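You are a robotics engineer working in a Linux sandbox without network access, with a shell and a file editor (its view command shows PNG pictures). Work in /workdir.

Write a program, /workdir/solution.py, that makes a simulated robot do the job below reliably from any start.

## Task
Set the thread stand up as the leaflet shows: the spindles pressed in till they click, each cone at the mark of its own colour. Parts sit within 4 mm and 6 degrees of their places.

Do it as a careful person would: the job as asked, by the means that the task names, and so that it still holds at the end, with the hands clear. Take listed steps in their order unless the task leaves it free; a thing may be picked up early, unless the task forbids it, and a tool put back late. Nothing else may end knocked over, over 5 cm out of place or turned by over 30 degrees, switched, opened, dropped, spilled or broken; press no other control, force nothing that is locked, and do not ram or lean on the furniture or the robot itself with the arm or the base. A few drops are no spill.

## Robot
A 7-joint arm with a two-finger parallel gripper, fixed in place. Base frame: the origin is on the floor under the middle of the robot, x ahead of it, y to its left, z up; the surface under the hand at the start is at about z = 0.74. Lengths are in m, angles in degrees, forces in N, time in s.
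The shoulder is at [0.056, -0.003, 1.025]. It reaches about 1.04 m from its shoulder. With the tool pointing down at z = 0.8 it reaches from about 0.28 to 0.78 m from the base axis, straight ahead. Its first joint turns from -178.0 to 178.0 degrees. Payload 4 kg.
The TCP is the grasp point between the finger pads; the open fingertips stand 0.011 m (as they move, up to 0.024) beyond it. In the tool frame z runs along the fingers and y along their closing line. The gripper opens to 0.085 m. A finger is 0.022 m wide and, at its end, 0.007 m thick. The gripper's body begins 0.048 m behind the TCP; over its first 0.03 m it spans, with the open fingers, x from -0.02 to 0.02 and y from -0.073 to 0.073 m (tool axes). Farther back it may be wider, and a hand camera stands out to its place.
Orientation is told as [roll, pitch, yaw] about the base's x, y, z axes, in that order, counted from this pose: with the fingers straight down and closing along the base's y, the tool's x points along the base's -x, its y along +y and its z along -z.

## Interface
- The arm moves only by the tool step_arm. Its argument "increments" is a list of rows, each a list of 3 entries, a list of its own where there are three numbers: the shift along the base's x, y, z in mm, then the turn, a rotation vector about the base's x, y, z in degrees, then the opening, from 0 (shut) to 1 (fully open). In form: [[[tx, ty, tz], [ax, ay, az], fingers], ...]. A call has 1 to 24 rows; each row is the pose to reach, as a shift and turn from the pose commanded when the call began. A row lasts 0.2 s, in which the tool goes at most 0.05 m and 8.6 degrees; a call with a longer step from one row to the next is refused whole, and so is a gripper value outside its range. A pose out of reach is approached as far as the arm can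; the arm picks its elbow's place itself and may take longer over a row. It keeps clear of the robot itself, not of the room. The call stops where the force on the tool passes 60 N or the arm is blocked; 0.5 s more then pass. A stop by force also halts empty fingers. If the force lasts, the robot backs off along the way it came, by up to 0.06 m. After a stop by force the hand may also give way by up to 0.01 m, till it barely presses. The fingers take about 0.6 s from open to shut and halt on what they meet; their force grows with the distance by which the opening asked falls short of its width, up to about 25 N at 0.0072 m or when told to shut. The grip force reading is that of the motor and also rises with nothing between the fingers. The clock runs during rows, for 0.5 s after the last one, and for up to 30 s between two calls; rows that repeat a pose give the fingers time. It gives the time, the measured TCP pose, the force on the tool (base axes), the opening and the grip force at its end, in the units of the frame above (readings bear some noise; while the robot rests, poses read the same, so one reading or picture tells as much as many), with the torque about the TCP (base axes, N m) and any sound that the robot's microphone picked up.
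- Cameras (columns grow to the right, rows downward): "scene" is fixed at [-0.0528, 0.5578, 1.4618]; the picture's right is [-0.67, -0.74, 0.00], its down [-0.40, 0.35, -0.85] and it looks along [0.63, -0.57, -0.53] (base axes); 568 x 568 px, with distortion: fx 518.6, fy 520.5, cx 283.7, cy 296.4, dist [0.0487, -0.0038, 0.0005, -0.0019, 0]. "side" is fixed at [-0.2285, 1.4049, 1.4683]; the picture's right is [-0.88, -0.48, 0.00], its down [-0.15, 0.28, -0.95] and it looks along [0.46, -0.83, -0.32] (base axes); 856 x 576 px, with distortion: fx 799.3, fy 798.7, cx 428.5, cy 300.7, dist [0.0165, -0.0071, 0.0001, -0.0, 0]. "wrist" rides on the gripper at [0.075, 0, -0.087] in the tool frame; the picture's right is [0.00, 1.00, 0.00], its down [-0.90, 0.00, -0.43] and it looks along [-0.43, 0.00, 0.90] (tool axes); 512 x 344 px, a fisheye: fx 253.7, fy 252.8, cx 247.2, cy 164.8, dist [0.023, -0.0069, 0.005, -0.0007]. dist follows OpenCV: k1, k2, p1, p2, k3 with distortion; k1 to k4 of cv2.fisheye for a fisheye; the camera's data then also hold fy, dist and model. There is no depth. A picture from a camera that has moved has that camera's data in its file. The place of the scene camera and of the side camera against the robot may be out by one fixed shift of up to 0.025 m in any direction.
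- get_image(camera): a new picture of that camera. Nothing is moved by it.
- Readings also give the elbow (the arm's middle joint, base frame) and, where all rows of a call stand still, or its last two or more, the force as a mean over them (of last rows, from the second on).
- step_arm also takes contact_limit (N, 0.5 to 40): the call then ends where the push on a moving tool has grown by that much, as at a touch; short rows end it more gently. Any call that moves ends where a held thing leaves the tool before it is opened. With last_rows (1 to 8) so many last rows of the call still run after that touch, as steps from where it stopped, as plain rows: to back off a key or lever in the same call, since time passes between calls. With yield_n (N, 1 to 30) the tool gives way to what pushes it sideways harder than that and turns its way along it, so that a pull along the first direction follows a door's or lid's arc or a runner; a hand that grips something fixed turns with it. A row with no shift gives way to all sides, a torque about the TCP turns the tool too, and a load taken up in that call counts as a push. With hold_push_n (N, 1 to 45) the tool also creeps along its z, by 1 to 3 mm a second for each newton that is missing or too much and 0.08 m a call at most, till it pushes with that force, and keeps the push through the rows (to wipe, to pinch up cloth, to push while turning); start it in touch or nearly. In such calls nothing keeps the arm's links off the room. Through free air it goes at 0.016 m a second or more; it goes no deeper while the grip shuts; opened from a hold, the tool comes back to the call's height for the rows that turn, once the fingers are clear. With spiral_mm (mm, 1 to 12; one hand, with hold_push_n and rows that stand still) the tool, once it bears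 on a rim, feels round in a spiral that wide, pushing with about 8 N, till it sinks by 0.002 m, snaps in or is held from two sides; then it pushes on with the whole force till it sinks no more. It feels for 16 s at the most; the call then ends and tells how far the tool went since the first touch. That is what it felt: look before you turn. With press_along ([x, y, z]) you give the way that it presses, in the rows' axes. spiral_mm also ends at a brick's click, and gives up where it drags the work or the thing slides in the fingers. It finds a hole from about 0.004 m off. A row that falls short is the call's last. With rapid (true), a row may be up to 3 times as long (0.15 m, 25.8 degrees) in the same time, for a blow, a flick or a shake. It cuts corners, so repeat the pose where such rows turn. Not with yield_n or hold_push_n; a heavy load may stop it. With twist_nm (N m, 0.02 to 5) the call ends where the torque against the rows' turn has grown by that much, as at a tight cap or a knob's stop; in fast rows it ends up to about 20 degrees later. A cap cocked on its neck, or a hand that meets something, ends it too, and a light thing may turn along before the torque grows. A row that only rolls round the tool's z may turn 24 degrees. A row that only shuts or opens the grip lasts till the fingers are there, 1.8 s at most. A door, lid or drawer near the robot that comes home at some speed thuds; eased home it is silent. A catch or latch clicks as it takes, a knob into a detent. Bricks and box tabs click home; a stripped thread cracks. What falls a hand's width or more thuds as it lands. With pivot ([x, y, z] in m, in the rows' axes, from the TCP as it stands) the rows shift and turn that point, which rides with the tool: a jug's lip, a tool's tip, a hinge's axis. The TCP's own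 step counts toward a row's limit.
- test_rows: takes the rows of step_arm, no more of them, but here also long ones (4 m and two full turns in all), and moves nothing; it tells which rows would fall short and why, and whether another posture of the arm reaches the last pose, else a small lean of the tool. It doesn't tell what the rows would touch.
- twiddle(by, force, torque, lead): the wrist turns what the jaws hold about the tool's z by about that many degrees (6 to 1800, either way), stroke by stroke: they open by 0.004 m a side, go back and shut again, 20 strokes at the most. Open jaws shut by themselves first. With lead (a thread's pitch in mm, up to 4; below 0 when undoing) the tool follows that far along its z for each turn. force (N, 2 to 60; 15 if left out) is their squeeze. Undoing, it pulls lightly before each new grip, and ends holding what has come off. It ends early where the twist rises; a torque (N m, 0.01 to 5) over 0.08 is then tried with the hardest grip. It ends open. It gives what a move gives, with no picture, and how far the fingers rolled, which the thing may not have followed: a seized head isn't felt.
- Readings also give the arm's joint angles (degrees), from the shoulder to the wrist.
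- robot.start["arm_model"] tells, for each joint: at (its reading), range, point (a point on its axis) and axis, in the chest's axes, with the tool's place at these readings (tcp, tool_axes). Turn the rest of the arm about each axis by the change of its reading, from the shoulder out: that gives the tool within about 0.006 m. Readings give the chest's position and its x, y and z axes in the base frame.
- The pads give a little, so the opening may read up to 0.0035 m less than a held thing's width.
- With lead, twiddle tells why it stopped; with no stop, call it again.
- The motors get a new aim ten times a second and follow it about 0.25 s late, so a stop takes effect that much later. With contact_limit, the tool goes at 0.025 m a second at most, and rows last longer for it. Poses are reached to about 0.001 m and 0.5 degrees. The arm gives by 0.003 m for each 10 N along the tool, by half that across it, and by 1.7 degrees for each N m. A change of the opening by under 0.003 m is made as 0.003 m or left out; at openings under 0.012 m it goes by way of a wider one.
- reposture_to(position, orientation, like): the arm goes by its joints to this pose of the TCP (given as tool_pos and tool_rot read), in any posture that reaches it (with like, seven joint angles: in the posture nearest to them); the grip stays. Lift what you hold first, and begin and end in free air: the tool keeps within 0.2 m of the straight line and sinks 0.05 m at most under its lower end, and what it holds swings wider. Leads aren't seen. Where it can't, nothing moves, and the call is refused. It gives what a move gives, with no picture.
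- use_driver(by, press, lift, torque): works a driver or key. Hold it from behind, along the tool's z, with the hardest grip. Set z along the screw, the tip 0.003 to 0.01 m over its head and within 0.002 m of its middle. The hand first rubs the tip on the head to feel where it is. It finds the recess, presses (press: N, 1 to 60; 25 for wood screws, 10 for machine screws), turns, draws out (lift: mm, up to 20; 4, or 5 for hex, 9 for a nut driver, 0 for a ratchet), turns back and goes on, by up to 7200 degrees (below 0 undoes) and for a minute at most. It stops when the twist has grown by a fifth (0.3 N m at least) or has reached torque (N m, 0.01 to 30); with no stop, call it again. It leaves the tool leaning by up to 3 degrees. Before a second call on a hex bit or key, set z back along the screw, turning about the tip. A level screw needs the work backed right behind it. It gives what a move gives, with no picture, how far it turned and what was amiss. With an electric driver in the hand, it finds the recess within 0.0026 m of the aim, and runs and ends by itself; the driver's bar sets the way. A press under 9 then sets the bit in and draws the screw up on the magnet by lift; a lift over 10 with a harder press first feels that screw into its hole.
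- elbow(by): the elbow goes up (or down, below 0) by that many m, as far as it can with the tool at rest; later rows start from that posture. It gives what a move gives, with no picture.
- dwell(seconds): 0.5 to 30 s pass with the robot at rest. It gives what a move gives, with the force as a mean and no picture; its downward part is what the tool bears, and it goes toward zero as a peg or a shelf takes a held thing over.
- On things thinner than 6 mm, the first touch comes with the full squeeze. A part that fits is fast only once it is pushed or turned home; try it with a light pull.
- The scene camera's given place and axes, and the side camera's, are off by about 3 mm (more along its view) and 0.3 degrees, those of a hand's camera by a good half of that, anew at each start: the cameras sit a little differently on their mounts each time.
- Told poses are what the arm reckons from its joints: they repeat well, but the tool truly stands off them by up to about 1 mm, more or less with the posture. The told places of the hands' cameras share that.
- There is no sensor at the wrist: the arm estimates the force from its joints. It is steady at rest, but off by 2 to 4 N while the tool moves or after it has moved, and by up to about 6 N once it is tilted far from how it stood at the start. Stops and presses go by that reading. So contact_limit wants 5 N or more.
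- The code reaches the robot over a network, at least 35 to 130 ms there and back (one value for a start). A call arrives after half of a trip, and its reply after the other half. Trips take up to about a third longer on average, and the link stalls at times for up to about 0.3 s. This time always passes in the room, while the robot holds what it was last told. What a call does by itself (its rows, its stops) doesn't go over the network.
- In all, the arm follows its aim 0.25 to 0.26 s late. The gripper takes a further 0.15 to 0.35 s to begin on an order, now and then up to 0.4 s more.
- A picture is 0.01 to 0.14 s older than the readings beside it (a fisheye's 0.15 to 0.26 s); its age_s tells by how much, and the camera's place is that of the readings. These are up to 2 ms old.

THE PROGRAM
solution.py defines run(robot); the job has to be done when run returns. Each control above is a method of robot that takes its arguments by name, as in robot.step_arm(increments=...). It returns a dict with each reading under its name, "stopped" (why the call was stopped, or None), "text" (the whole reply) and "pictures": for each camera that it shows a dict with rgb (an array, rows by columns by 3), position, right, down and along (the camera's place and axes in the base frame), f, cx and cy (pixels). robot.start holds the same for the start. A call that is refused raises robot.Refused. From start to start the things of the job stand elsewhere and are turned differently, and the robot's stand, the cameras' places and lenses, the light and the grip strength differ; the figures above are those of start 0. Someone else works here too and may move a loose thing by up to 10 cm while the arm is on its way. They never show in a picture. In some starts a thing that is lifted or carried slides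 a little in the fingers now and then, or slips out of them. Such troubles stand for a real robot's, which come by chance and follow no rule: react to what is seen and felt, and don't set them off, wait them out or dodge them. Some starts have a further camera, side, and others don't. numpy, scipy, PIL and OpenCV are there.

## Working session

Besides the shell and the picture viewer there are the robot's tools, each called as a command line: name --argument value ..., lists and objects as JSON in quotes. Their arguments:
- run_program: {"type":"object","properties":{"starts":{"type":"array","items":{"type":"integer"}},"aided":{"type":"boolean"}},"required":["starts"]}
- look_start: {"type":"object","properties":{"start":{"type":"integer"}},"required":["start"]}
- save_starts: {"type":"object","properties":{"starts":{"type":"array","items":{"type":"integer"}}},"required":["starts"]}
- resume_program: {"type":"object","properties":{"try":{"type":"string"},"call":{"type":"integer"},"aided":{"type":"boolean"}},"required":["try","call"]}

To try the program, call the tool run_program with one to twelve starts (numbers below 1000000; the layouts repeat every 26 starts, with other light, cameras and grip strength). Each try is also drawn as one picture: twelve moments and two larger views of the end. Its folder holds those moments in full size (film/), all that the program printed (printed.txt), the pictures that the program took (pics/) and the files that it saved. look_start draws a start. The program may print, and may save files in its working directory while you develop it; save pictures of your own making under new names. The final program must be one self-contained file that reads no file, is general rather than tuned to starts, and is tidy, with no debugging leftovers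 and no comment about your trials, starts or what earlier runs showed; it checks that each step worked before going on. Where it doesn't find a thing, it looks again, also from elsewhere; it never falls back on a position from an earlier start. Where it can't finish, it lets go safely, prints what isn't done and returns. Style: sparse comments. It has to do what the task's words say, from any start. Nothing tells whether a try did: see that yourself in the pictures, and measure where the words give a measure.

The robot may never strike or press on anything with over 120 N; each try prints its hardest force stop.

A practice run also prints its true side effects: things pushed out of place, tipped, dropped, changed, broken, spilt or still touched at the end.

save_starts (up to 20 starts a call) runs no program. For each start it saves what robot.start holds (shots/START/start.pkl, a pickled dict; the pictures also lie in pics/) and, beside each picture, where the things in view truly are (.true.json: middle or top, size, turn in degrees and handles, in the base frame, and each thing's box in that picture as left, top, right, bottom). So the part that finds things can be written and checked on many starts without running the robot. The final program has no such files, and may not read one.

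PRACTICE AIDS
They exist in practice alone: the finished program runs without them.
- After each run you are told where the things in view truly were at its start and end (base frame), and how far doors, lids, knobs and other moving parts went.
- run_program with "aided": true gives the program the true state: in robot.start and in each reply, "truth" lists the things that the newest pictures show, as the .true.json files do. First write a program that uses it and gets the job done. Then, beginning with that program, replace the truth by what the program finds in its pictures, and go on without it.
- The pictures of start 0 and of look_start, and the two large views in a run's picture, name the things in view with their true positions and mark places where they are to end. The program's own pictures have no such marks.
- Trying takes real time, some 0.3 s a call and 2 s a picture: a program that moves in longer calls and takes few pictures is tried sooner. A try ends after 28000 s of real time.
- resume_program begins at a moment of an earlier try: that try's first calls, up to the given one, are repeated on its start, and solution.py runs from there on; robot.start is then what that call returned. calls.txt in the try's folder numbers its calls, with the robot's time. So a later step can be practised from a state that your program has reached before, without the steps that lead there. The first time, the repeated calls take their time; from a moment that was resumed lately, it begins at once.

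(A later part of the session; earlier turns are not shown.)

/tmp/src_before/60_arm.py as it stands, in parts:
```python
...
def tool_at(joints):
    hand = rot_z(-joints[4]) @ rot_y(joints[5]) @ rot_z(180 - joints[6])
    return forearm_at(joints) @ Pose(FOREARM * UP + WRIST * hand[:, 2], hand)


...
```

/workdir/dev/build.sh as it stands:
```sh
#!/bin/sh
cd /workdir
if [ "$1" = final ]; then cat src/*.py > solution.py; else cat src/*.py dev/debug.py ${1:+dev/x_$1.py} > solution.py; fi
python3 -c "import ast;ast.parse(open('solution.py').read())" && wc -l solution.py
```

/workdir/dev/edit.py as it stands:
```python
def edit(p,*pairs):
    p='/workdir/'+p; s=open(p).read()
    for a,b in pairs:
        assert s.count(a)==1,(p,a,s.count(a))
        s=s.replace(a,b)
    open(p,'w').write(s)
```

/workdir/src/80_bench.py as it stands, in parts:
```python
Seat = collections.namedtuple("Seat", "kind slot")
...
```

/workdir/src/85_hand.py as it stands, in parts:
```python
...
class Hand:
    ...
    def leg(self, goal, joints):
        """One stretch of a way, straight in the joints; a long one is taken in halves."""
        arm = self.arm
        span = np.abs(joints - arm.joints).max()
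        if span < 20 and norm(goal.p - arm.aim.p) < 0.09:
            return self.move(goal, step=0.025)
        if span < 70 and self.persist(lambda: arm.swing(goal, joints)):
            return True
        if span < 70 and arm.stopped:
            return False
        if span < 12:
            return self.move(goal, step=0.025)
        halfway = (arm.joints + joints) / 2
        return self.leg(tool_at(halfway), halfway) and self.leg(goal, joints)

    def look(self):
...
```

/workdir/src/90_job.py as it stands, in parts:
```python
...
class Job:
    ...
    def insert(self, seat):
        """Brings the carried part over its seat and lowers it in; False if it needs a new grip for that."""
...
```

```bash
cd /workdir && grep -n -m3 -B25 -A8 "REFUSED" runs/021_start5/log.txt | cut -c1-220 | head -80; cat dev/debug.py
```

```text
162-    pic v045 #115
163-  detect guide None
164-      #116 t977 repo 359.4,40.3,926.8 r 1,-2,30 F -2,-1,-2 gap 85.1    dq 2
165-      #117 t981 repo 438.1,-34.1,942.4 r 0,-15,27 F -2,-1,-2 gap 85.1    dq 2
166-    pic v046 #118
167-      #119 t983 repo 479.8,49.7,950.2 r 0,0,27 F -3,-1,-2 gap 85.1    dq 1
168-    pic v047 #120
169-      #121 t985 repo 424.1,85.4,942.6 r 0,-15,27 F -1,-0,-1 gap 85.1    dq 3
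170-    pic v048 #122
171-  detect guide None
172-  go failed 635.4,-32.4,942.8 room -5
173-      #123 t1013 repo 589.6,-53.9,921.9 r 0,-30,24 F -0,2,-2 gap 85.1    dq 1
174-    pic v049 #124
175-      #125 t1015 step 577.0,-52.6,921.9 r -0,-30,24 F -1,2,-1 gap 85.1    
176-      #126 t1018 repo 578.1,42.0,949.5 r 0,-0,25 F -1,-2,-1 gap 85.1    dq 2
177-      #127 t1020 repo 680.2,49.9,949.3 r 0,0,25 F -3,-1,-2 gap 85.1    dq 2
178-    pic v050 #128
179-      #129 t1023 repo 625.5,87.0,942.7 r -0,-15,25 F -2,0,-2 gap 85.1    dq 1
180-    pic v051 #130
181-  detect guide None
182-      #131 t1053 repo 320.7,158.9,942.7 r -0,-15,66 F -1,0,-0 gap 85.1    dq 3
183-    pic v052 #132
184-      #133 t1056 repo 300.2,250.2,949.9 r 0,0,66 F -2,-2,-2 gap 85.1    dq 1
185-    pic v053 #134
186-      #135 t1059 repo 260.0,241.6,930.9 r -1,-3,67 F -2,-1,-2 gap 85.1    dq 3
187:      REFUSED reposture_to it found no way there; nothing moved
188-      #137 t1061 repo 243.8,235.1,933.0 r -0,-8,67 F -1,-1,-2 gap 85.1    dq 7
189:      REFUSED reposture_to it found no way there; nothing moved
190-      #139 t1062 step 236.5,228.8,935.9 r 0,-11,66 F -2,-1,-2 gap 85.1    
191:      REFUSED reposture_to it found no way there; nothing moved
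192-      #141 t1064 repo 227.6,220.3,925.5 r 2,-9,66 F -2,-1,-2 gap 85.1    dq 23
193-      REFUSED reposture_to it found no way there; nothing moved
194-      #143 t1065 repo 224.7,217.9,921.6 r 2,-9,66 F -2,-1,-2 gap 85.1    dq 16
195-      REFUSED reposture_to it found no way there; nothing moved
196-      #145 t1066 step 224.6,216.7,921.3 r 2,-9,66 F -0,-0,-2 gap 85.1    
197-      REFUSED reposture_to it found no way there; nothing moved
198-      #147 t1067 step 223.5,215.8,920.4 r 2,-9,66 F -1,-2,-3 gap 85.1    
199-      REFUSED reposture_to it found no way there; nothing moved


# ---- debug wrapper ----
import pickle, sys, time, traceback
_NAMES={'spool spindle':'spindle','felt pad':'pad','cone holder':'holder','guide mast':'mast','thread guide':'guide','pink thread cone':'pink cone','teal thread cone':'teal cone','yellow thread cone':'yellow cone'}
class _D: cap=1300; truth=[]; n=0; calls=0; job=None; clock=0; log=None; short=[]
def _f(v,k=1000,d=1): return ','.join(f'{x*k:.{d}f}' for x in np.atleast_1d(v))
def _log(*a): print(*a,file=_D.log)
def _mid(part,pose): return pose@(np.array([-0.0285,0,0.012]) if part.kind=='guide' else part.shape.middle)
def _err(part,pose):
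    if pose is None: return 'None'
    T=[t for t in _D.truth if _NAMES.get(t['name'])==part.name]; m=_mid(part,pose)
    s=f'at {_f(m)} tilt {pose.tilt:.1f}'+(f' yaw {pose.yaw:.1f}' if not part.round else '')+(f' head {heading(pose.axis):.0f}' if pose.tilt>10 else '')
    if not T: return s
    t=min(T,key=lambda t:norm(np.array(t['centre'])-m))
    return s+f" ERR {_f(m-t['centre'])} truetilt {t.get('tilt')}"+(f" trueyaw {t['yaw']+90}" if not part.round else '')
def _wrap(cls,name,after=None,before=None):
    old=getattr(cls,name)
    def new(self,*a,**k):
        if before: before(self,*a,**k)
        r=old(self,*a,**k)
        if after: after(self,r,*a,**k)
        return r
    setattr(cls,name,new)
class _Robot:
    def __init__(s,r): s.r=r; s.start=r.start; s.Refused=r.Refused
    def __getattr__(s,n):
        f=getattr(s.r,n)
        def call(**k):
            _D.calls+=1
            if _D.clock>_D.cap: raise KeyboardInterrupt
            try: L=f(**k)
            except s.r.Refused as e: _log('      REFUSED',n,str(e)[:200]); raise
            if n=='get_image':
                T=L.get('truth') or []; _D.truth=[t for t in (T['things'] if isinstance(T,dict) else T) if 'centre' in t]
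            else:
                _D.clock=L['clock']; o={a:b for a,b in k.items() if a not in('increments','position','orientation','like')}
                ex={a:b for a,b in L.items() if a in('heard','the tool went since the first touch') or 'out of reach' in a}
                _log(f"      #{_D.calls} t{L['clock']:.0f} {n[:4]} {_f(L['tool_pos'])} r {_f(L['tool_rot'],1,0)} F {_f(L['ft_force'],1,0)} gap {L['finger_gap']*1e3:.1f}",o or '',ex or '',(L['stopped'] or '')[:70],('dq '+_f(np.abs(np.array(L['joint angles'])-k['like']).max(),1,0)) if 'like' in k else '')
            return L
        return call
def _pp(p): return None if p is None else (p.p,p.R)
def _saw(arm,v):
    _D.n+=1; J=_D.job; B=J.bench; H=J.hand
    d=dict(v.shot); d.update(tool_pos=v.tool.p,tool_R=v.tool.R,gap=v.gap,truth=_D.truth,mount=arm.lens.mount.copy(),balance=arm.lens.balance,J=arm.joints,base=_pp(B.base),leaflet=_pp(B.leaflet),
        parts=[(p.kind,p.colour,_pp(p.pose)) for p in B.parts],mounted={tuple(s):B.parts.index(p) for s,p in B.mounted.items()},held=H.part and (B.parts.index(H.part),_pp(H.held),_pp(H.gripped),(H.gripped.inverse()@H.pivot)[2]))
    pickle.dump(d,open(f'v{_D.n:03d}.pkl','wb')); _log(f'    pic v{_D.n:03d} #{_D.calls}')
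_wrap(Arm,'look',_saw)
_wrap(Bench,'track',lambda s,f,part,*a:_log('  track',part.name,f'proof {f.proof:.2f} by',_f(f.by_view,1,2),'len',_f(f.lengths,1,0),_err(part,f.pose),'' if part.pose else 'LOST'))
_wrap(Bench,'track_base',lambda s,r,*a:_log('  base',r,_f(s.base.p),f'{s.base.yaw:.2f}',f'sup {_D.fit.support:.2f} len',_f(_D.fit.lengths,1,0)))
_wrap(Job,'thread',lambda s,r,t,b:_log(' thread',r,f'short {(s.arm.tool.p[2]-b)*1e3:.1f}'),lambda s,t,b:_log(' sink from base',_f(s.bench.base.p)))
_wrap(Fit,'__init__',lambda s,*a,**k:setattr(_D,'fit',s))
_wrap(Bench,'detect',lambda s,r,views,lost,fallen=True:fallen and [_log('  detect',p.name,_err(p,p.pose)) for p in lost])
_wrap(Hand,'see_load',lambda s,r,v:_log('  load',r,f'sup {_D.fit.support:.2f}','foot moved',_f(s.held.p-s.gripped.p),_err(s.part,v.tool@s.held),'foot',_f((v.tool@s.held).p)))
_wrap(Hand,'go',lambda s,r,goal,*a:r or _log('  go failed',_f(goal.p),f'room {s.room(goal)*1e3:.0f}'))
_wrap(Job,'calibrate',lambda s,r,v:_log('calib',len(v),_f(s.arm.lens.mount),'base',_f(s.bench.base.p),f'{s.bench.base.yaw:.2f} sup {_D.fit.support:.2f}',s.bench.leaflet and _f(s.bench.leaflet.p)))
_wrap(Job,'plan_grasp',lambda s,g,part,*a:_log(' plan',part.name,'lean',g.lean,'h',g.height,_err(part,part.pose)))
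_wrap(Job,'mount',lambda s,r,part,seat:_log(' done',seat,seat in s.bench.mounted,'clicked',s.arm.clicked),lambda s,part,seat:_log('== mount',part.name,tuple(seat),'try',part.tries,'t',_D.clock,'call',_D.calls))
_wrap(Job,'sink',lambda s,r,seat,h:_log(' sink',r,f'short {(s.arm.tool.p[2]-h)*1e3:.1f}'),lambda s,seat,h:_log(' sink from entry',_f(s.bench.entry(seat).p)))
for _n in ('park','search','inspect','let_go'): _wrap(Job,_n,None,lambda s,*a,_n=_n:(_log('==',_n,*[p.name for p in a],'call',_D.calls),_D.short.append(_n) if _n in('park','search') else 0))
_wrap(Hand,'press',None,lambda s,*a:(_log(' press'),_D.short.append('press')))
_wrap(Arm,'feel_down',None,lambda s,*a:_D.short.append('spiral'))
_wrap(Job,'__init__',lambda s,*a:setattr(_D,'job',s))
Setback.__init__=lambda s,m:(Exception.__init__(s,m),_log('!! SETBACK',m,'call',_D.calls))[0]
_run=run
def run(robot):
    _D.log=open('log.txt','w',buffering=1); t0=time.process_time()
    try: _run(_Robot(robot))
    except (Exception,KeyboardInterrupt): traceback.print_exc(file=_D.log); print(traceback.format_exc()[-600:])
    print('t',_D.clock,'pics',_D.n,'cpu',round(time.process_time()-t0),dict(collections.Counter(_D.short)))

def _resumed(job,r):
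    B=job.bench
    if job.arm.robot.start['clock']>5:
        for seat in SEATS:
            for p in B.suited(seat):
                if B.seated(p,seat): B.mounted[seat]=p; break
        B.racks=[r for r in B.racks if BASE.distance(B.base.inverse()@r[1].p)>0.01]
        _log('resumed with',[tuple(s) for s in B.mounted])
_wrap(Job,'get_bearings',_resumed)
```

```bash
cd /workdir && cat > /tmp/e.py <<'EOF'
import sys; sys.path.insert(0,'dev')
from edit import edit
edit('src/85_hand.py',("""        return self.leg(tool_at(halfway), halfway) and self.leg(goal, joints)
""","""        nearer = self.leg(tool_at(halfway), halfway) and np.abs(joints - arm.joints).max() < 0.8 * span
        return nearer and self.leg(goal, joints)
"""))
EOF
python3 /tmp/e.py && dev/build.sh && cat dev/t48.py
```

```text
1807 solution.py
exec(open('/workdir/dev/lib.py').read())
import re
from multiprocessing import Pool
DN={'spool spindle':'spindle','felt pad':'pad','cone holder':'holder','guide mast':'mast','thread guide':'guide','pink thread cone':'pink cone','teal thread cone':'teal cone','yellow thread cone':'yellow cone'}
def one(run):
    L=open(f'/workdir/runs/{run}/log.txt').read().split('\n'); pics=[]; cal=[]
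    for l in L:
        m=re.match(r' +pic v(\d+)',l)
        if m: pics.append(int(m[1]))
        if l.startswith('calib'): cal.append(len(pics))
        if len(cal)==2: break
    ref=rv(run,cal[1]+1); V=[rv(run,n,ref.lens) for n in range(1,cal[0]+2)]; B0=bench_of(ref); B=Bench(); B.unpack(B0.base,V); B.leaflet=B0.leaflet
    t0=time.time(); B.detect(V,list(B.parts)); B.note_racks(); s=f'{run} {time.time()-t0:.0f}s'; T=[t for v in V for t in v.truth]; worst=0
    for p in B.parts:
        if not p.pose: s+=f' MISSING {p.name}'; continue
        m=p.pose@(np.array([-0.0285,0,0.012]) if p.kind=='guide' else p.shape.middle); e=min(norm(m-t['centre']) for t in T if DN.get(t['name'])==p.name)*1e3; worst=max(worst,e)
        if e>6: s+=f' OFF {p.name} {e:.0f}'
    s+=f' worst {worst:.1f} |'; t0=time.time()
    for seat in SEATS:
        P=[p for p in B.suited(seat) if p.pose]
        if not P: continue
        p=min(P,key=lambda p:norm(p.pose.p-B.base.p)); th=B.things(but=p)
        g=choose_grasp(p,0,th,lambda held: placement(p,held,B.home(seat),stroke(seat)+HOVER,th)[0]); tag=''
        if not g: g=choose_grasp(p,0,th,lambda held: parking(p,held,B.base,th)[0]); tag='P'
        s+=f" {p.kind[0]}{'L' if p.pose.tilt>20 else ''}{g.lean if g else 'X'}{tag}"+('' if not g or g.height==GRIPS[p.kind].heights[0] else f'h{g.height}')
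        p.pose=B.home(seat); B.mounted[seat]=p
    return s+f' {time.time()-t0:.0f}s'
if __name__=='__main__':
    runs=sorted(os.path.basename(r) for pat in sys.argv[1:] for r in glob.glob('/workdir/runs/'+pat))
    with Pool(2) as P:
        for s in P.imap(one,runs): print(s,flush=True)
```

```bash
cd /workdir && (timeout 560 python3 dev/t48.py '018_start[2345]' > /tmp/a.txt 2>&1 & timeout 560 python3 dev/t48.py '018_start2[2345]' > /tmp/b.txt 2>&1; wait); cut -c1-260 /tmp/a.txt /tmp/b.txt | head -80
```

```text
018_start2 89s worst 4.2 | s15 s15 s15 p25 p25 p25 h15 h15 h15 c15 c15 c15 m25 g15 94s
018_start3 117s worst 5.8 | s15 s15 s15 p20 p25 p5 h15 h10 h15 c15 c15 c15 m25 g15 98s
018_start4 94s worst 3.3 | s15 s15 s15 p25 p25 p20 h20 h15 h15 c15 c15 c15 m20 g15 83s
018_start5 90s worst 5.3 | s15 s15 s15 p25 p25 p25 h15 h15 h15 c15 c15 c15 m25 g15 66s
018_start22 92s worst 2.9 | s15 s15 s15 p25 p25 p25 h20 h20 h15 c15 c15 c15 m25 g15 91s
018_start23 100s worst 3.7 | s15 s15 s15 p25 p25 p25 h15 h15 h15 c15 c15 c15 m30 g15 98s
018_start24 91s worst 3.3 | s15 s15 s15 p25 p25 p25 h15 h15 h15 c15 c15 c15 m25 g15 88s
018_start25 95s worst 4.4 | s15 s15 s15 p5 p25 p-20 h15 h15 h15 c15 c15 c15 m20 g15 62s
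```

run_program --starts '[104,105,110,112,113,115,117,119,120,123,124,125]'

```text
start 104: the program ran to its end; ended at 699 s after 435 calls; force stops 0; side effects: none; picture: runs/023_start104/film.png
truly, at the start (base frame, m): guide mast middle [0.652, -0.425, 0.871], turned -89.0 degrees; thread guide middle [0.663, -0.533, 0.758], turned -140.0 degrees; felt pad middle [0.547, 0.269, 0.758], turned -102.0 degrees; cone holder middle [0.644, 0.385, 0.762], turned 13.0 degrees; teal thread cone middle [0.716, 0.152, 0.8], turned -102.0 degrees; felt pad middle [0.53, 0.191, 0.758], turned -102.0 degrees; cone holder middle [0.695, 0.323, 0.762], turned -122.0 degrees; pink thread cone middle [0.699, 0.073, 0.8], turned -102.0 degrees; felt pad middle [0.514, 0.113, 0.758], turned -102.0 degrees; cone holder middle [0.541, 0.038, 0.762], turned -43.0 degrees; yellow thread cone middle [0.733, 0.23, 0.8], turned -102.0 degrees; spool spindle middle [0.492, -0.417, 0.793], turned -89.0 degrees; spool spindle middle [0.493, -0.487, 0.793], turned -89.0 degrees; spool spindle middle [0.495, -0.557, 0.793], turned -89.0 degrees
truly, at the end (base frame, m): guide mast middle [0.671, -0.15, 0.885], turned -90.0 degrees; thread guide middle [0.64, -0.15, 1.002], turned -90.0 degrees; felt pad middle [0.613, -0.05, 0.763], turned -132.0 degrees; cone holder middle [0.614, -0.05, 0.788], turned -27.0 degrees; teal thread cone middle [0.614, -0.049, 0.82], turned -101.0 degrees; felt pad middle [0.613, -0.15, 0.763], turned -142.0 degrees; cone holder middle [0.614, -0.15, 0.788], turned 178.0 degrees; pink thread cone middle [0.614, -0.15, 0.82], turned -122.0 degrees; felt pad middle [0.614, -0.25, 0.763], turned 174.0 degrees; cone holder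 middle [0.614, -0.25, 0.788], turned -52.0 degrees; yellow thread cone middle [0.613, -0.25, 0.82], turned -141.0 degrees; spool spindle middle [0.614, -0.05, 0.793], turned -34.0 degrees; spool spindle middle [0.614, -0.15, 0.793], turned -60.0 degrees; spool spindle middle [0.614, -0.25, 0.793], turned -59.0 degrees; thread stand base middle [0.628, -0.15, 0.763], turned -90.0 degrees
The thread stand is set up.
t 698.8 pics 141 cpu 138 {'spiral': 1, 'press': 1}

start 105: the program ran to its end; ended at 697 s after 464 calls; force stops 0; side effects: none; picture: runs/023_start105/film.png
truly, at the start (base frame, m): guide mast middle [0.66, -0.434, 0.871], turned -93.0 degrees; thread guide middle [0.569, -0.488, 0.758], turned -93.0 degrees; felt pad middle [0.547, 0.27, 0.758], turned -102.0 degrees; cone holder middle [0.683, 0.323, 0.762], turned -142.0 degrees; teal thread cone middle [0.719, 0.201, 0.8], turned -13.0 degrees; felt pad middle [0.53, 0.191, 0.758], turned -102.0 degrees; cone holder middle [0.636, 0.202, 0.768], turned 127.0 degrees; pink thread cone middle [0.69, 0.089, 0.8], turned 61.0 degrees; felt pad middle [0.514, 0.113, 0.758], turned -102.0 degrees; cone holder middle [0.506, 0.008, 0.762], turned 15.0 degrees; yellow thread cone middle [0.792, 0.294, 0.794], turned -17.0 degrees; spool spindle middle [0.501, -0.414, 0.793], turned -93.0 degrees; spool spindle middle [0.497, -0.484, 0.793], turned -93.0 degrees; spool spindle middle [0.493, -0.554, 0.793], turned -93.0 degrees; thread stand base middle [0.628, -0.15, 0.763], turned -90.0 degrees; spindle tray middle [0.597, -0.49, 0.76], turned -93.0 degrees
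truly, at the end (base frame, m): guide mast middle [0.671, -0.15, 0.885], turned -90.0 degrees; thread guide middle [0.64, -0.15, 1.003], turned -90.0 degrees; felt pad middle [0.614, -0.15, 0.763], turned -155.0 degrees; cone holder middle [0.615, -0.05, 0.788], turned -166.0 degrees; teal thread cone middle [0.614, -0.049, 0.82], turned -13.0 degrees; felt pad middle [0.614, -0.05, 0.763], turned -151.0 degrees; cone holder middle [0.614, -0.15, 0.788], turned 96.0 degrees; pink thread cone middle [0.615, -0.15, 0.82], turned 41.0 degrees; felt pad middle [0.613, -0.25, 0.763], turned -151.0 degrees; cone holder middle [0.614, -0.25, 0.788], turned -36.0 degrees; yellow thread cone middle [0.614, -0.25, 0.82], turned -67.0 degrees; spool spindle middle [0.614, -0.05, 0.793], turned -54.0 degrees; spool spindle middle [0.614, -0.15, 0.793], turned -64.0 degrees; spool spindle middle [0.614, -0.25, 0.793], turned -58.0 degrees; thread stand base middle [0.628, -0.15, 0.763], turned -90.0 degrees
Trying again: the pad slipped from the fingers.
Trying again: the guide slipped from the fingers.
The thread stand is set up.
t 697.3 pics 149 cpu 157 {'spiral': 2, 'press': 1, 'search': 2}

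start 110: the program ran to its end; ended at 704 s after 465 calls; force stops 0; side effects: none; picture: runs/023_start110/film.png
truly, at the start (base frame, m): guide mast middle [0.671, -0.371, 0.871], turned -79.0 degrees; thread guide middle [0.596, -0.446, 0.758], turned -79.0 degrees; felt pad middle [0.547, 0.319, 0.758], turned -102.0 degrees; cone holder middle [0.656, 0.266, 0.768], turned -7.0 degrees; teal thread cone middle [0.716, 0.203, 0.801], turned -102.0 degrees; felt pad middle [0.53, 0.241, 0.758], turned -102.0 degrees; cone holder middle [0.618, 0.222, 0.768], turned -102.0 degrees; pink thread cone middle [0.711, 0.142, 0.8], turned -157.0 degrees; felt pad middle [0.514, 0.163, 0.758], turned -102.0 degrees; cone holder middle [0.494, -0.031, 0.762], turned -146.0 degrees; yellow thread cone middle [0.733, 0.28, 0.8], turned -102.0 degrees; spool spindle middle [0.512, -0.391, 0.793], turned -79.0 degrees; spool spindle middle [0.525, -0.46, 0.793], turned -79.0 degrees; spool spindle middle [0.538, -0.529, 0.793], turned -79.0 degrees; thread stand base middle [0.628, -0.1, 0.763], turned -90.0 degrees; cone tray middle [0.633, 0.219, 0.752], turned -102.0 degrees
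truly, at the end (base frame, m): guide mast middle [0.671, -0.1, 0.885], turned -90.0 degrees; thread guide middle [0.64, -0.1, 1.003], turned -90.0 degrees; felt pad middle [0.614, 0.0, 0.763], turned -146.0 degrees; cone holder middle [0.615, 0.0, 0.788], turned 2.0 degrees; teal thread cone middle [0.615, 0.0, 0.82], turned -102.0 degrees; felt pad middle [0.613, -0.1, 0.763], turned -142.0 degrees; cone holder middle [0.615, -0.1, 0.788], turned -142.0 degrees; pink thread cone middle [0.616, -0.1, 0.82], turned 144.0 degrees; felt pad middle [0.615, -0.2, 0.763], turned -141.0 degrees; cone holder middle [0.614, -0.201, 0.788], turned 175.0 degrees; yellow thread cone middle [0.615, -0.2, 0.82], turned -152.0 degrees; spool spindle middle [0.614, 0.0, 0.793], turned -39.0 degrees; spool spindle middle [0.614, -0.1, 0.793], turned -49.0 degrees; spool spindle middle [0.614, -0.2, 0.793], turned -59.0 degrees; thread stand base middle [0.628, -0.1, 0.763], turned -90.0 degrees
Trying again: there is no way to the place of the holder at the teal mark.
The thread stand is set up.
t 704.1 pics 144 cpu 146 {'spiral': 1, 'press': 2, 'park': 1}

start 112: the program ran to its end; ended at 745 s after 483 calls; force stops 0; side effects: none; picture: runs/023_start112/film.png
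truly, at the start (base frame, m): guide mast middle [0.645, -0.431, 0.871], turned -79.0 degrees; thread guide middle [0.57, -0.507, 0.758], turned -79.0 degrees; felt pad middle [0.528, 0.25, 0.758], turned -90.0 degrees; cone holder middle [0.632, 0.224, 0.768], turned -23.0 degrees; teal thread cone middle [0.718, 0.17, 0.8], turned -90.0 degrees; felt pad middle [0.528, 0.17, 0.758], turned -90.0 degrees; cone holder middle [0.642, 0.341, 0.762], turned 45.0 degrees; pink thread cone middle [0.718, 0.09, 0.8], turned -90.0 degrees; felt pad middle [0.528, 0.091, 0.758], turned -88.0 degrees; cone holder middle [0.538, 0.057, 0.773], turned 11.0 degrees; yellow thread cone middle [0.718, 0.25, 0.8], turned -90.0 degrees; spool spindle middle [0.486, -0.452, 0.793], turned -79.0 degrees; spool spindle middle [0.5, -0.52, 0.793], turned -79.0 degrees; spool spindle middle [0.513, -0.589, 0.793], turned -79.0 degrees
truly, at the end (base frame, m): guide mast middle [0.671, -0.15, 0.885], turned -90.0 degrees; thread guide middle [0.64, -0.15, 1.002], turned -90.0 degrees; felt pad middle [0.614, -0.25, 0.763], turned -160.0 degrees; cone holder middle [0.614, -0.15, 0.788], turned -63.0 degrees; teal thread cone middle [0.614, -0.05, 0.82], turned -93.0 degrees; felt pad middle [0.613, -0.151, 0.763], turned -138.0 degrees; cone holder middle [0.614, -0.05, 0.788], turned 5.0 degrees; pink thread cone middle [0.615, -0.15, 0.82], turned -120.0 degrees; felt pad middle [0.614, -0.05, 0.763], turned -15.0 degrees; cone holder middle [0.614, -0.251, 0.788], turned -36.0 degrees; yellow thread cone middle [0.614, -0.25, 0.82], turned -130.0 degrees; spool spindle middle [0.614, -0.05, 0.793], turned -39.0 degrees; spool spindle middle [0.614, -0.15, 0.793], turned -49.0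 degrees; spool spindle middle [0.614, -0.25, 0.793], turned -50.0 degrees; thread stand base middle [0.628, -0.15, 0.763], turned -90.0 degrees
Trying again: the pad is not where it was seen.
The thread stand is set up.
t 744.6 pics 159 cpu 152 {'park': 2, 'search': 1}

start 113: the program ran to its end; ended at 669 s after 442 calls; force stops 0; side effects: none; picture: runs/023_start113/film.png
truly, at the start (base frame, m): guide mast middle [0.705, -0.38, 0.871], turned -91.0 degrees; thread guide middle [0.615, -0.438, 0.758], turned -91.0 degrees; felt pad middle [0.597, 0.32, 0.758], turned -102.0 degrees; cone holder middle [0.657, 0.371, 0.762], turned 78.0 degrees; teal thread cone middle [0.766, 0.202, 0.8], turned -102.0 degrees; felt pad middle [0.581, 0.241, 0.758], turned -102.0 degrees; cone holder middle [0.643, 0.247, 0.768], turned 81.0 degrees; pink thread cone middle [0.749, 0.123, 0.8], turned -102.0 degrees; felt pad middle [0.565, 0.163, 0.758], turned -102.0 degrees; cone holder middle [0.536, -0.005, 0.762], turned 153.0 degrees; yellow thread cone middle [0.764, 0.274, 0.769], turned 55.0 degrees; spool spindle middle [0.545, -0.367, 0.793], turned -91.0 degrees; spool spindle middle [0.544, -0.437, 0.793], turned -91.0 degrees; spool spindle middle [0.542, -0.507, 0.793], turned -91.0 degrees; cone tray middle [0.683, 0.219, 0.752], turned -102.0 degrees; pink napkin middle [0.405, 0.631, 0.76], its own corners [[0.402, 0.619, 0.74], [0.391, 0.577, 0.741], [0.465, 0.574, 0.741], [0.428, 0.706, 0.741]], 20% lying open
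truly, at the end (base frame, m): guide mast middle [0.721, -0.1, 0.885], turned -90.0 degrees; thread guide middle [0.69, -0.1, 1.003], turned -90.0 degrees; felt pad middle [0.664, 0.0, 0.763], turned -172.0 degrees; cone holder middle [0.664, -0.1, 0.788], turned 38.0 degrees; teal thread cone middle [0.663, 0.0, 0.82], turned -102.0 degrees; felt pad middle [0.665, -0.101, 0.763], turned -131.0 degrees; cone holder middle [0.665, -0.2, 0.788], turned 41.0 degrees; pink thread cone middle [0.664, -0.1, 0.82], turned -112.0 degrees; felt pad middle [0.663, -0.2, 0.763], turned -141.0 degrees; cone holder middle [0.663, 0.0, 0.788], turned 149.0 degrees; yellow thread cone middle [0.664, -0.2, 0.82], turned -6.0 degrees; spool spindle middle [0.664, 0.0, 0.793], turned -61.0 degrees; spool spindle middle [0.664, -0.1, 0.793], turned -52.0 degrees; spool spindle middle [0.664, -0.2, 0.793], turned -61.0 degrees; thread stand base middle [0.678, -0.1, 0.763], turned -90.0 degrees
Trying again: the holder is not where it was seen.
The thread stand is set up.
t 668.8 pics 144 cpu 171 {'press': 1, 'search': 1}

start 115: the program ran to its end; ended at 682 s after 437 calls; force stops 0; side effects: none; picture: runs/023_start115/film.png
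truly, at the start (base frame, m): guide mast middle [0.69, -0.351, 0.871], turned -97.0 degrees; thread guide middle [0.595, -0.4, 0.758], turned -97.0 degrees; felt pad middle [0.547, 0.37, 0.758], turned -102.0 degrees; cone holder middle [0.531, 0.48, 0.762], turned 109.0 degrees; teal thread cone middle [0.716, 0.252, 0.8], turned -102.0 degrees; felt pad middle [0.53, 0.291, 0.758], turned -102.0 degrees; cone holder middle [0.617, 0.478, 0.762], turned -13.0 degrees; pink thread cone middle [0.699, 0.174, 0.8], turned -102.0 degrees; felt pad middle [0.514, 0.213, 0.758], turned -102.0 degrees; cone holder middle [0.602, 0.194, 0.768], turned -102.0 degrees; yellow thread cone middle [0.733, 0.33, 0.8], turned -102.0 degrees; spool spindle middle [0.532, -0.322, 0.793], turned -97.0 degrees; spool spindle middle [0.524, -0.391, 0.793], turned -97.0 degrees; spool spindle middle [0.516, -0.461, 0.793], turned -97.0 degrees; cone tray middle [0.633, 0.27, 0.752], turned -102.0 degrees
truly, at the end (base frame, m): guide mast middle [0.671, -0.05, 0.885], turned -90.0 degrees; thread guide middle [0.64, -0.05, 1.003], turned -90.0 degrees; felt pad middle [0.613, 0.05, 0.763], turned -133.0 degrees; cone holder middle [0.615, -0.05, 0.788], turned 57.0 degrees; teal thread cone middle [0.614, 0.05, 0.82], turned -112.0 degrees; felt pad middle [0.614, -0.05, 0.763], turned -143.0 degrees; cone holder middle [0.615, -0.15, 0.788], turned -73.0 degrees; pink thread cone middle [0.614, -0.049, 0.82], turned -122.0 degrees; felt pad middle [0.614, -0.15, 0.763], turned -154.0 degrees; cone holder middle [0.614, 0.05, 0.788], turned -115.0 degrees; yellow thread cone middle [0.614, -0.15, 0.82], turned -142.0 degrees; spool spindle middle [0.614, 0.05, 0.793], turned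 -56.0 degrees; spool spindle middle [0.614, -0.05, 0.793], turned -57.0 degrees; spool spindle middle [0.614, -0.15, 0.793], turned -68.0 degrees; thread stand base middle [0.628, -0.05, 0.763], turned -90.0 degrees
Trying again: the holder is not where it was seen.
The thread stand is set up.
t 681.7 pics 140 cpu 142 {'spiral': 1, 'press': 1, 'search': 1}

start 117: the program ran to its end; ended at 771 s after 493 calls; force stops 0; side effects: none; picture: runs/023_start117/film.png
truly, at the start (base frame, m): guide mast middle [0.677, -0.392, 0.871], turned -83.0 degrees; thread guide middle [0.597, -0.462, 0.758], turned -83.0 degrees; felt pad middle [0.547, 0.319, 0.758], turned -102.0 degrees; cone holder middle [0.513, 0.412, 0.762], turned -37.0 degrees; teal thread cone middle [0.716, 0.202, 0.8], turned -102.0 degrees; felt pad middle [0.53, 0.241, 0.758], turned -102.0 degrees; cone holder middle [0.649, 0.298, 0.768], turned 58.0 degrees; pink thread cone middle [0.699, 0.123, 0.8], turned -102.0 degrees; felt pad middle [0.514, 0.163, 0.758], turned -102.0 degrees; cone holder middle [0.395, 0.085, 0.762], turned -15.0 degrees; yellow thread cone middle [0.733, 0.28, 0.8], turned -102.0 degrees; spool spindle middle [0.517, -0.401, 0.793], turned -83.0 degrees; spool spindle middle [0.525, -0.47, 0.793], turned -83.0 degrees; spool spindle middle [0.534, -0.54, 0.793], turned -83.0 degrees; thread stand base middle [0.628, -0.1, 0.763], turned -90.0 degrees
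truly, at the end (base frame, m): guide mast middle [0.671, -0.1, 0.885], turned -90.0 degrees; thread guide middle [0.64, -0.1, 1.002], turned -90.0 degrees; felt pad middle [0.614, 0.0, 0.763], turned -134.0 degrees; cone holder middle [0.614, 0.0, 0.788], turned -87.0 degrees; teal thread cone middle [0.614, 0.0, 0.82], turned -122.0 degrees; felt pad middle [0.614, -0.1, 0.763], turned -142.0 degrees; cone holder middle [0.614, -0.1, 0.788], turned 12.0 degrees; pink thread cone middle [0.614, -0.1, 0.82], turned -62.0 degrees; felt pad middle [0.613, -0.2, 0.763], turned -153.0 degrees; cone holder middle [0.614, -0.201, 0.788], turned -75.0 degrees; yellow thread cone middle [0.614, -0.2, 0.82], turned -142.0 degrees; spool spindle middle [0.614, 0.0, 0.793], turned -32.0 degrees; spool spindle middle [0.614, -0.1, 0.793], turned -53.0 degrees; spool spindle middle [0.614, -0.2, 0.793], turned -53.0 degrees; thread stand base middle [0.628, -0.1, 0.763], turned -90.0 degrees
Trying again: the holder slipped from the fingers.
Trying again: the holder is not where it was seen.
Trying again: the pink cone slipped from the fingers.
The thread stand is set up.
t 770.8 pics 161 cpu 168 {'spiral': 1, 'search': 3}

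start 119: the program ran to its end; ended at 669 s after 434 calls; force stops 0; side effects: none; picture: runs/023_start119/film.png
truly, at the start (base frame, m): guide mast middle [0.677, -0.349, 0.871], turned -94.0 degrees; thread guide middle [0.671, -0.456, 0.758], turned -145.0 degrees; felt pad middle [0.547, 0.369, 0.758], turned -102.0 degrees; cone holder middle [0.562, 0.483, 0.762], turned 145.0 degrees; teal thread cone middle [0.716, 0.252, 0.8], turned -102.0 degrees; felt pad middle [0.53, 0.291, 0.758], turned -102.0 degrees; cone holder middle [0.637, 0.422, 0.762], turned -88.0 degrees; pink thread cone middle [0.699, 0.173, 0.8], turned -102.0 degrees; felt pad middle [0.513, 0.213, 0.758], turned -102.0 degrees; cone holder middle [0.601, 0.194, 0.768], turned -102.0 degrees; yellow thread cone middle [0.713, 0.304, 0.768], turned -89.0 degrees; spool spindle middle [0.518, -0.329, 0.793], turned -94.0 degrees; spool spindle middle [0.514, -0.399, 0.793], turned -94.0 degrees; spool spindle middle [0.509, -0.469, 0.793], turned -94.0 degrees; spindle tray middle [0.614, -0.405, 0.76], turned -94.0 degrees
truly, at the end (base frame, m): guide mast middle [0.671, -0.05, 0.885], turned -90.0 degrees; thread guide middle [0.64, -0.05, 1.003], turned -90.0 degrees; felt pad middle [0.614, -0.051, 0.763], turned -156.0 degrees; cone holder middle [0.614, 0.049, 0.788], turned 104.0 degrees; teal thread cone middle [0.614, 0.05, 0.82], turned -112.0 degrees; felt pad middle [0.614, -0.15, 0.763], turned -153.0 degrees; cone holder middle [0.614, -0.05, 0.788], turned -127.0 degrees; pink thread cone middle [0.614, -0.051, 0.82], turned -122.0 degrees; felt pad middle [0.614, 0.049, 0.763], turned -104.0 degrees; cone holder middle [0.615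, -0.15, 0.788], turned -133.0 degrees; yellow thread cone middle [0.615, -0.151, 0.82], turned 85.0 degrees; spool spindle middle [0.614, 0.05, 0.793], turned -54.0 degrees; spool spindle middle [0.614, -0.05, 0.793], turned -54.0 degrees; spool spindle middle [0.614, -0.15, 0.793], turned -65.0 degrees; thread stand base middle [0.628, -0.05, 0.763], turned -90.0 degrees
Trying again: the pad slipped from the fingers.
The thread stand is set up.
t 668.9 pics 141 cpu 145 {'spiral': 1, 'search': 1}

start 120: the program ran to its end; ended at 711 s after 454 calls; force stops 0; side effects: none; picture: runs/023_start120/film.png
truly, at the start (base frame, m): guide mast middle [0.657, -0.3, 0.871], turned -79.0 degrees; thread guide middle [0.581, -0.375, 0.758], turned -79.0 degrees; felt pad middle [0.547, 0.369, 0.758], turned -102.0 degrees; cone holder middle [0.562, 0.464, 0.762], turned 97.0 degrees; teal thread cone middle [0.716, 0.252, 0.8], turned -102.0 degrees; felt pad middle [0.53, 0.291, 0.758], turned -102.0 degrees; cone holder middle [0.67, 0.472, 0.762], turned 101.0 degrees; pink thread cone middle [0.699, 0.173, 0.8], turned -102.0 degrees; felt pad middle [0.514, 0.213, 0.758], turned -102.0 degrees; cone holder middle [0.512, 0.053, 0.762], turned -10.0 degrees; yellow thread cone middle [0.733, 0.33, 0.8], turned -102.0 degrees; spool spindle middle [0.498, -0.319, 0.793], turned -79.0 degrees; spool spindle middle [0.511, -0.388, 0.793], turned -79.0 degrees; spool spindle middle [0.524, -0.457, 0.793], turned -79.0 degrees
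truly, at the end (base frame, m): guide mast middle [0.672, -0.051, 0.885], turned -90.0 degrees; thread guide middle [0.64, -0.05, 1.003], turned -90.0 degrees; felt pad middle [0.615, -0.05, 0.763], turned -161.0 degrees; cone holder middle [0.614, -0.05, 0.788], turned 47.0 degrees; teal thread cone middle [0.614, 0.05, 0.82], turned -112.0 degrees; felt pad middle [0.615, 0.049, 0.763], turned -162.0 degrees; cone holder middle [0.614, 0.049, 0.788], turned 65.0 degrees; pink thread cone middle [0.614, -0.05, 0.82], turned -122.0 degrees; felt pad middle [0.614, -0.15, 0.763], turned -142.0 degrees; cone holder middle [0.614, -0.15, 0.788], turned -50.0 degrees; yellow thread cone middle [0.615, -0.15, 0.82], turned -142.0 degrees; spool spindle middle [0.614, 0.05, 0.793], turned -40.0 degrees; spool spindle middle [0.614, -0.05, 0.793], turned -38.0 degrees; spool spindle middle [0.614, -0.15, 0.793], turned -50.0 degrees; thread stand base middle [0.628, -0.05, 0.763], turned -90.0 degrees
Trying again: the pad slipped from the fingers.
The thread stand is set up.
t 711.0 pics 144 cpu 150 {'press': 2, 'search': 1}

start 123: the program ran to its end; ended at 625 s after 404 calls; force stops 0; side effects: none; picture: runs/023_start123/film.png
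truly, at the start (base frame, m): guide mast middle [0.662, -0.409, 0.871], turned -81.0 degrees; thread guide middle [0.584, -0.482, 0.758], turned -81.0 degrees; felt pad middle [0.547, 0.269, 0.758], turned -102.0 degrees; cone holder middle [0.555, 0.382, 0.762], turned -24.0 degrees; teal thread cone middle [0.716, 0.152, 0.8], turned -102.0 degrees; felt pad middle [0.53, 0.191, 0.758], turned -102.0 degrees; cone holder middle [0.618, 0.172, 0.768], turned -102.0 degrees; pink thread cone middle [0.709, 0.065, 0.8], turned 135.0 degrees; felt pad middle [0.514, 0.113, 0.758], turned -102.0 degrees; cone holder middle [0.484, -0.043, 0.762], turned 18.0 degrees; yellow thread cone middle [0.733, 0.23, 0.8], turned -102.0 degrees; spool spindle middle [0.502, -0.424, 0.793], turned -81.0 degrees; spool spindle middle [0.513, -0.493, 0.793], turned -81.0 degrees; spool spindle middle [0.524, -0.563, 0.793], turned -81.0 degrees; cone tray middle [0.633, 0.169, 0.752], turned -102.0 degrees; yellow napkin middle [0.545, 0.538, 0.754], its own corners [[0.605, 0.629, 0.752], [0.556, 0.574, 0.741], [0.474, 0.428, 0.742], [0.518, 0.603, 0.741]], 29% lying open
truly, at the end (base frame, m): guide mast middle [0.671, -0.15, 0.885], turned -90.0 degrees; thread guide middle [0.64, -0.15, 1.003], turned -90.0 degrees; felt pad middle [0.614, -0.05, 0.763], turned -133.0 degrees; cone holder middle [0.614, -0.05, 0.788], turned -64.0 degrees; teal thread cone middle [0.614, -0.05, 0.82], turned -102.0 degrees; felt pad middle [0.614, -0.15, 0.763], turned -142.0 degrees; cone holder middle [0.614, -0.15, 0.788], turned -132.0 degrees; pink thread cone middle [0.615, -0.15, 0.82], turned 116.0 degrees; felt pad middle [0.614, -0.25, 0.763], turned -151.0 degrees; cone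 holder middle [0.614, -0.25, 0.788], turned -22.0 degrees; yellow thread cone middle [0.614, -0.25, 0.82], turned -132.0 degrees; spool spindle middle [0.614, -0.05, 0.793], turned -41.0 degrees; spool spindle middle [0.614, -0.15, 0.793], turned -51.0 degrees; spool spindle middle [0.614, -0.25, 0.793], turned -51.0 degrees; thread stand base middle [0.628, -0.15, 0.763], turned -90.0 degrees
The thread stand is set up.
t 624.5 pics 133 cpu 137 {}

start 124: the program ran to its end; ended at 730 s after 466 calls; force stops 0; side effects: none; picture: runs/023_start124/film.png
truly, at the start (base frame, m): guide mast middle [0.679, -0.359, 0.871], turned -79.0 degrees; thread guide middle [0.604, -0.435, 0.758], turned -79.0 degrees; felt pad middle [0.547, 0.32, 0.758], turned -102.0 degrees; cone holder middle [0.676, 0.289, 0.768], turned 88.0 degrees; teal thread cone middle [0.716, 0.202, 0.8], turned -102.0 degrees; felt pad middle [0.53, 0.241, 0.758], turned -102.0 degrees; cone holder middle [0.601, 0.239, 0.768], turned 111.0 degrees; pink thread cone middle [0.75, 0.002, 0.763], turned 165.0 degrees; felt pad middle [0.514, 0.163, 0.758], turned -102.0 degrees; cone holder middle [0.515, 0.027, 0.762], turned 105.0 degrees; yellow thread cone middle [0.753, 0.268, 0.8], turned 17.0 degrees; spool spindle middle [0.52, -0.38, 0.793], turned -79.0 degrees; spool spindle middle [0.534, -0.448, 0.793], turned -79.0 degrees; spool spindle middle [0.547, -0.517, 0.793], turned -79.0 degrees; cone tray middle [0.633, 0.22, 0.752], turned -102.0 degrees
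truly, at the end (base frame, m): guide mast middle [0.671, -0.1, 0.885], turned -90.0 degrees; thread guide middle [0.64, -0.1, 1.003], turned -90.0 degrees; felt pad middle [0.614, -0.001, 0.763], turned -150.0 degrees; cone holder middle [0.615, 0.0, 0.788], turned 107.0 degrees; teal thread cone middle [0.614, 0.0, 0.82], turned -121.0 degrees; felt pad middle [0.614, -0.1, 0.763], turned -129.0 degrees; cone holder middle [0.615, -0.1, 0.788], turned 72.0 degrees; pink thread cone middle [0.614, -0.1, 0.82], turned -105.0 degrees; felt pad middle [0.613, -0.2, 0.763], turned -154.0 degrees; cone holder middle [0.614, -0.2, 0.788], turned 76.0 degrees; yellow thread cone middle [0.614, -0.2, 0.82], turned -27.0 degrees; spool spindle middle [0.614, 0.0, 0.793], turned -54.0 degrees; spool spindle middle [0.614, -0.1, 0.793], turned -49.0 degrees; spool spindle middle [0.614, -0.2, 0.793], turned -49.0 degrees; thread stand base middle [0.628, -0.1, 0.763], turned -90.0 degrees
The thread stand is set up.
t 729.9 pics 146 cpu 174 {'press': 1, 'park': 1}

start 125: the program ran to its end; ended at 691 s after 466 calls; force stops 0; side effects: none; picture: runs/023_start125/film.png
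truly, at the start (base frame, m): guide mast middle [0.665, -0.366, 0.871], turned -77.0 degrees; thread guide middle [0.592, -0.443, 0.758], turned -77.0 degrees; felt pad middle [0.547, 0.319, 0.758], turned -102.0 degrees; cone holder middle [0.626, 0.437, 0.762], turned -55.0 degrees; teal thread cone middle [0.716, 0.202, 0.8], turned -102.0 degrees; felt pad middle [0.53, 0.241, 0.758], turned -102.0 degrees; cone holder middle [0.635, 0.324, 0.768], turned 32.0 degrees; pink thread cone middle [0.699, 0.123, 0.8], turned -102.0 degrees; felt pad middle [0.514, 0.163, 0.758], turned -102.0 degrees; cone holder middle [0.563, 0.136, 0.768], turned -85.0 degrees; yellow thread cone middle [0.733, 0.28, 0.8], turned -102.0 degrees; spool spindle middle [0.506, -0.391, 0.793], turned -77.0 degrees; spool spindle middle [0.522, -0.459, 0.793], turned -77.0 degrees; spool spindle middle [0.537, -0.527, 0.793], turned -77.0 degrees; cone tray middle [0.633, 0.219, 0.752], turned -102.0 degrees
truly, at the end (base frame, m): guide mast middle [0.671, -0.1, 0.885], turned -90.0 degrees; thread guide middle [0.64, -0.1, 1.003], turned -90.0 degrees; felt pad middle [0.614, 0.0, 0.763], turned -150.0 degrees; cone holder middle [0.615, 0.0, 0.788], turned -93.0 degrees; teal thread cone middle [0.614, 0.001, 0.82], turned -102.0 degrees; felt pad middle [0.614, -0.1, 0.763], turned -142.0 degrees; cone holder middle [0.614, -0.1, 0.788], turned -8.0 degrees; pink thread cone middle [0.614, -0.1, 0.82], turned -132.0 degrees; felt pad middle [0.614, -0.201, 0.763], turned -27.0 degrees; cone holder middle [0.615, -0.2, 0.788], turned -109.0 degrees; yellow thread cone middle [0.614, -0.199, 0.82], turned -143.0 degrees; spool spindle middle [0.614, 0.0, 0.793], turned -24.0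 degrees; spool spindle middle [0.614, -0.1, 0.793], turned -40.0 degrees; spool spindle middle [0.614, -0.2, 0.793], turned -47.0 degrees; thread stand base middle [0.628, -0.1, 0.763], turned -90.0 degrees
Trying again: the guide slipped from the fingers.
The thread stand is set up.
t 690.8 pics 151 cpu 159 {'press': 1, 'spiral': 1, 'search': 1}
```

```bash
cd /workdir; for r in runs/023_*; do echo "$r clicks: $(grep -c "done Seat(kind='spindle'.*True clicked True" $r/log.txt) heard $(grep -c "heard" $r/log.txt) $(grep -o "'heard': '[^']*'" $r/log.txt | sort | uniq -c | tr '\n' ';') refused $(grep -c REFUSED $r/log.txt)"; done; grep -n -B14 -A22 "SETBACK" runs/023_start110/log.txt | cut -c1-200
```

```text
runs/023_start104 clicks: 3 heard 3       3 'heard': 'snap'; refused 1
runs/023_start105 clicks: 3 heard 3       3 'heard': 'snap'; refused 0
runs/023_start110 clicks: 3 heard 3       3 'heard': 'snap'; refused 2
runs/023_start112 clicks: 3 heard 3       3 'heard': 'snap'; refused 0
runs/023_start113 clicks: 3 heard 3       3 'heard': 'snap'; refused 0
runs/023_start115 clicks: 3 heard 3       3 'heard': 'snap'; refused 0
runs/023_start117 clicks: 3 heard 3       3 'heard': 'snap'; refused 0
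runs/023_start119 clicks: 3 heard 3       3 'heard': 'snap'; refused 0
runs/023_start120 clicks: 3 heard 3       3 'heard': 'snap'; refused 0
runs/023_start123 clicks: 3 heard 3       3 'heard': 'snap'; refused 0
runs/023_start124 clicks: 3 heard 3       3 'heard': 'snap'; refused 3
runs/023_start125 clicks: 3 heard 4       3 'heard': 'snap';      1 'heard': 'thud'; refused 1
432-    pic v089 #289
433-  track holder proof 0.79 by 0.86,0.80,0.71 len 232,267,347 at 656.1,265.6,770.9 tilt 0.1 
434-      #290 t472 step 652.9,265.2,787.3 r -0,-15,10 F 1,-0,2 gap 28.4    
435-      #291 t474 step 652.5,265.2,837.8 r -0,-15,10 F 1,0,-1 gap 28.4    
436-    pic v090 #292
437-  load True sup 0.75 foot moved 0.4,-0.3,0.3 at 655.5,265.3,821.1 tilt 0.0 foot 655.5,265.3,798.6
438-      #293 t476 step 652.7,265.3,917.7 r -0,-15,10 F 0,0,-0 gap 28.4    
439-      #294 t479 repo 813.5,173.6,1007.2 r -6,-48,6 F 0,1,-0 gap 28.4    dq 1
440-      REFUSED reposture_to it found no way there; nothing moved
441-      #296 t480 step 845.9,165.0,1049.3 r -6,-58,10 F 1,2,-1 gap 28.4    
442-      #297 t482 repo 845.3,169.1,1068.1 r -4,-62,17 F 1,2,0 gap 28.4    dq 1
443-      REFUSED reposture_to it found no way there; nothing moved
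444-      #299 t483 step 819.9,167.1,1050.3 r -2,-59,22 F 1,1,-0 gap 28.4    
445-  go failed 610.3,-1.5,906.5 room 25
446:!! SETBACK there is no way to the place of the holder at the teal mark call 299
447-      #300 t485 step 819.9,167.4,1090.3 r -2,-59,22 F -0,2,0 gap 28.4    
448-== park call 300
449-      #301 t488 repo 470.1,-102.7,859.1 r 0,-15,36 F 2,-0,0 gap 28.4    dq 1
450-      #302 t489 step 470.6,-102.5,818.9 r 0,-15,36 F -2,1,1 gap 28.4    
451-    pic v091 #303
452-  load True sup 0.72 foot moved 0.3,0.2,-0.1 at 473.0,-100.6,802.6 tilt 0.3 foot 473.0,-100.5,780.1
453-      #304 t492 step 470.8,-101.8,781.0 r 0,-15,36 F 0,-0,2 gap 28.4 {'contact_limit': 6}  stopped in row 3: the force on the tool changed by as much as was aske 
454-      #305 t493 step 471.7,-101.8,781.2 r 0,-15,36 F 0,0,1 gap 28.4 {'contact_limit': 6}  stopped in row 2: the force on the tool changed by as much as was aske 
455-      #306 t495 step 471.7,-101.8,781.2 r 0,-15,36 F 0,0,1 gap 47.9    
456-      #307 t496 step 471.6,-102.3,831.6 r 0,-15,36 F -1,0,-0 gap 47.9    
457-== mount holder ('holder', 2) try 2 t 496.0 call 307
458-      #308 t497 step 471.4,-102.3,831.2 r 0,-15,36 F -2,0,-0 gap 47.9    
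459- plan holder lean 15 h 0.028 at 474.1,-99.8,764.9 tilt 0.4
460-      #309 t499 step 447.5,-69.7,856.3 r 0,-15,36 F -0,0,0 gap 47.9    
461-    pic v092 #310
462-      #311 t500 step 471.4,-101.8,830.8 r 0,-15,36 F 2,0,-1 gap 47.9    
463-    pic v093 #312
464-  track holder proof 0.86 by 0.85,0.89 len 230,266 at 473.8,-99.9,764.6 tilt 0.1 
465-      #313 t502 step 471.4,-101.7,831.1 r 0,-15,36 F 2,0,-1 gap 47.9    
466-      #314 t504 step 471.0,-101.7,780.9 r -0,-15,36 F 0,0,1 gap 47.9 {'contact_limit': 8}   
467-    pic v094 #315
468-  track holder proof 0.86 by 0.86,0.87,0.83 len 230,267,349 at 473.8,-99.9,764.7 tilt 0.1 
```

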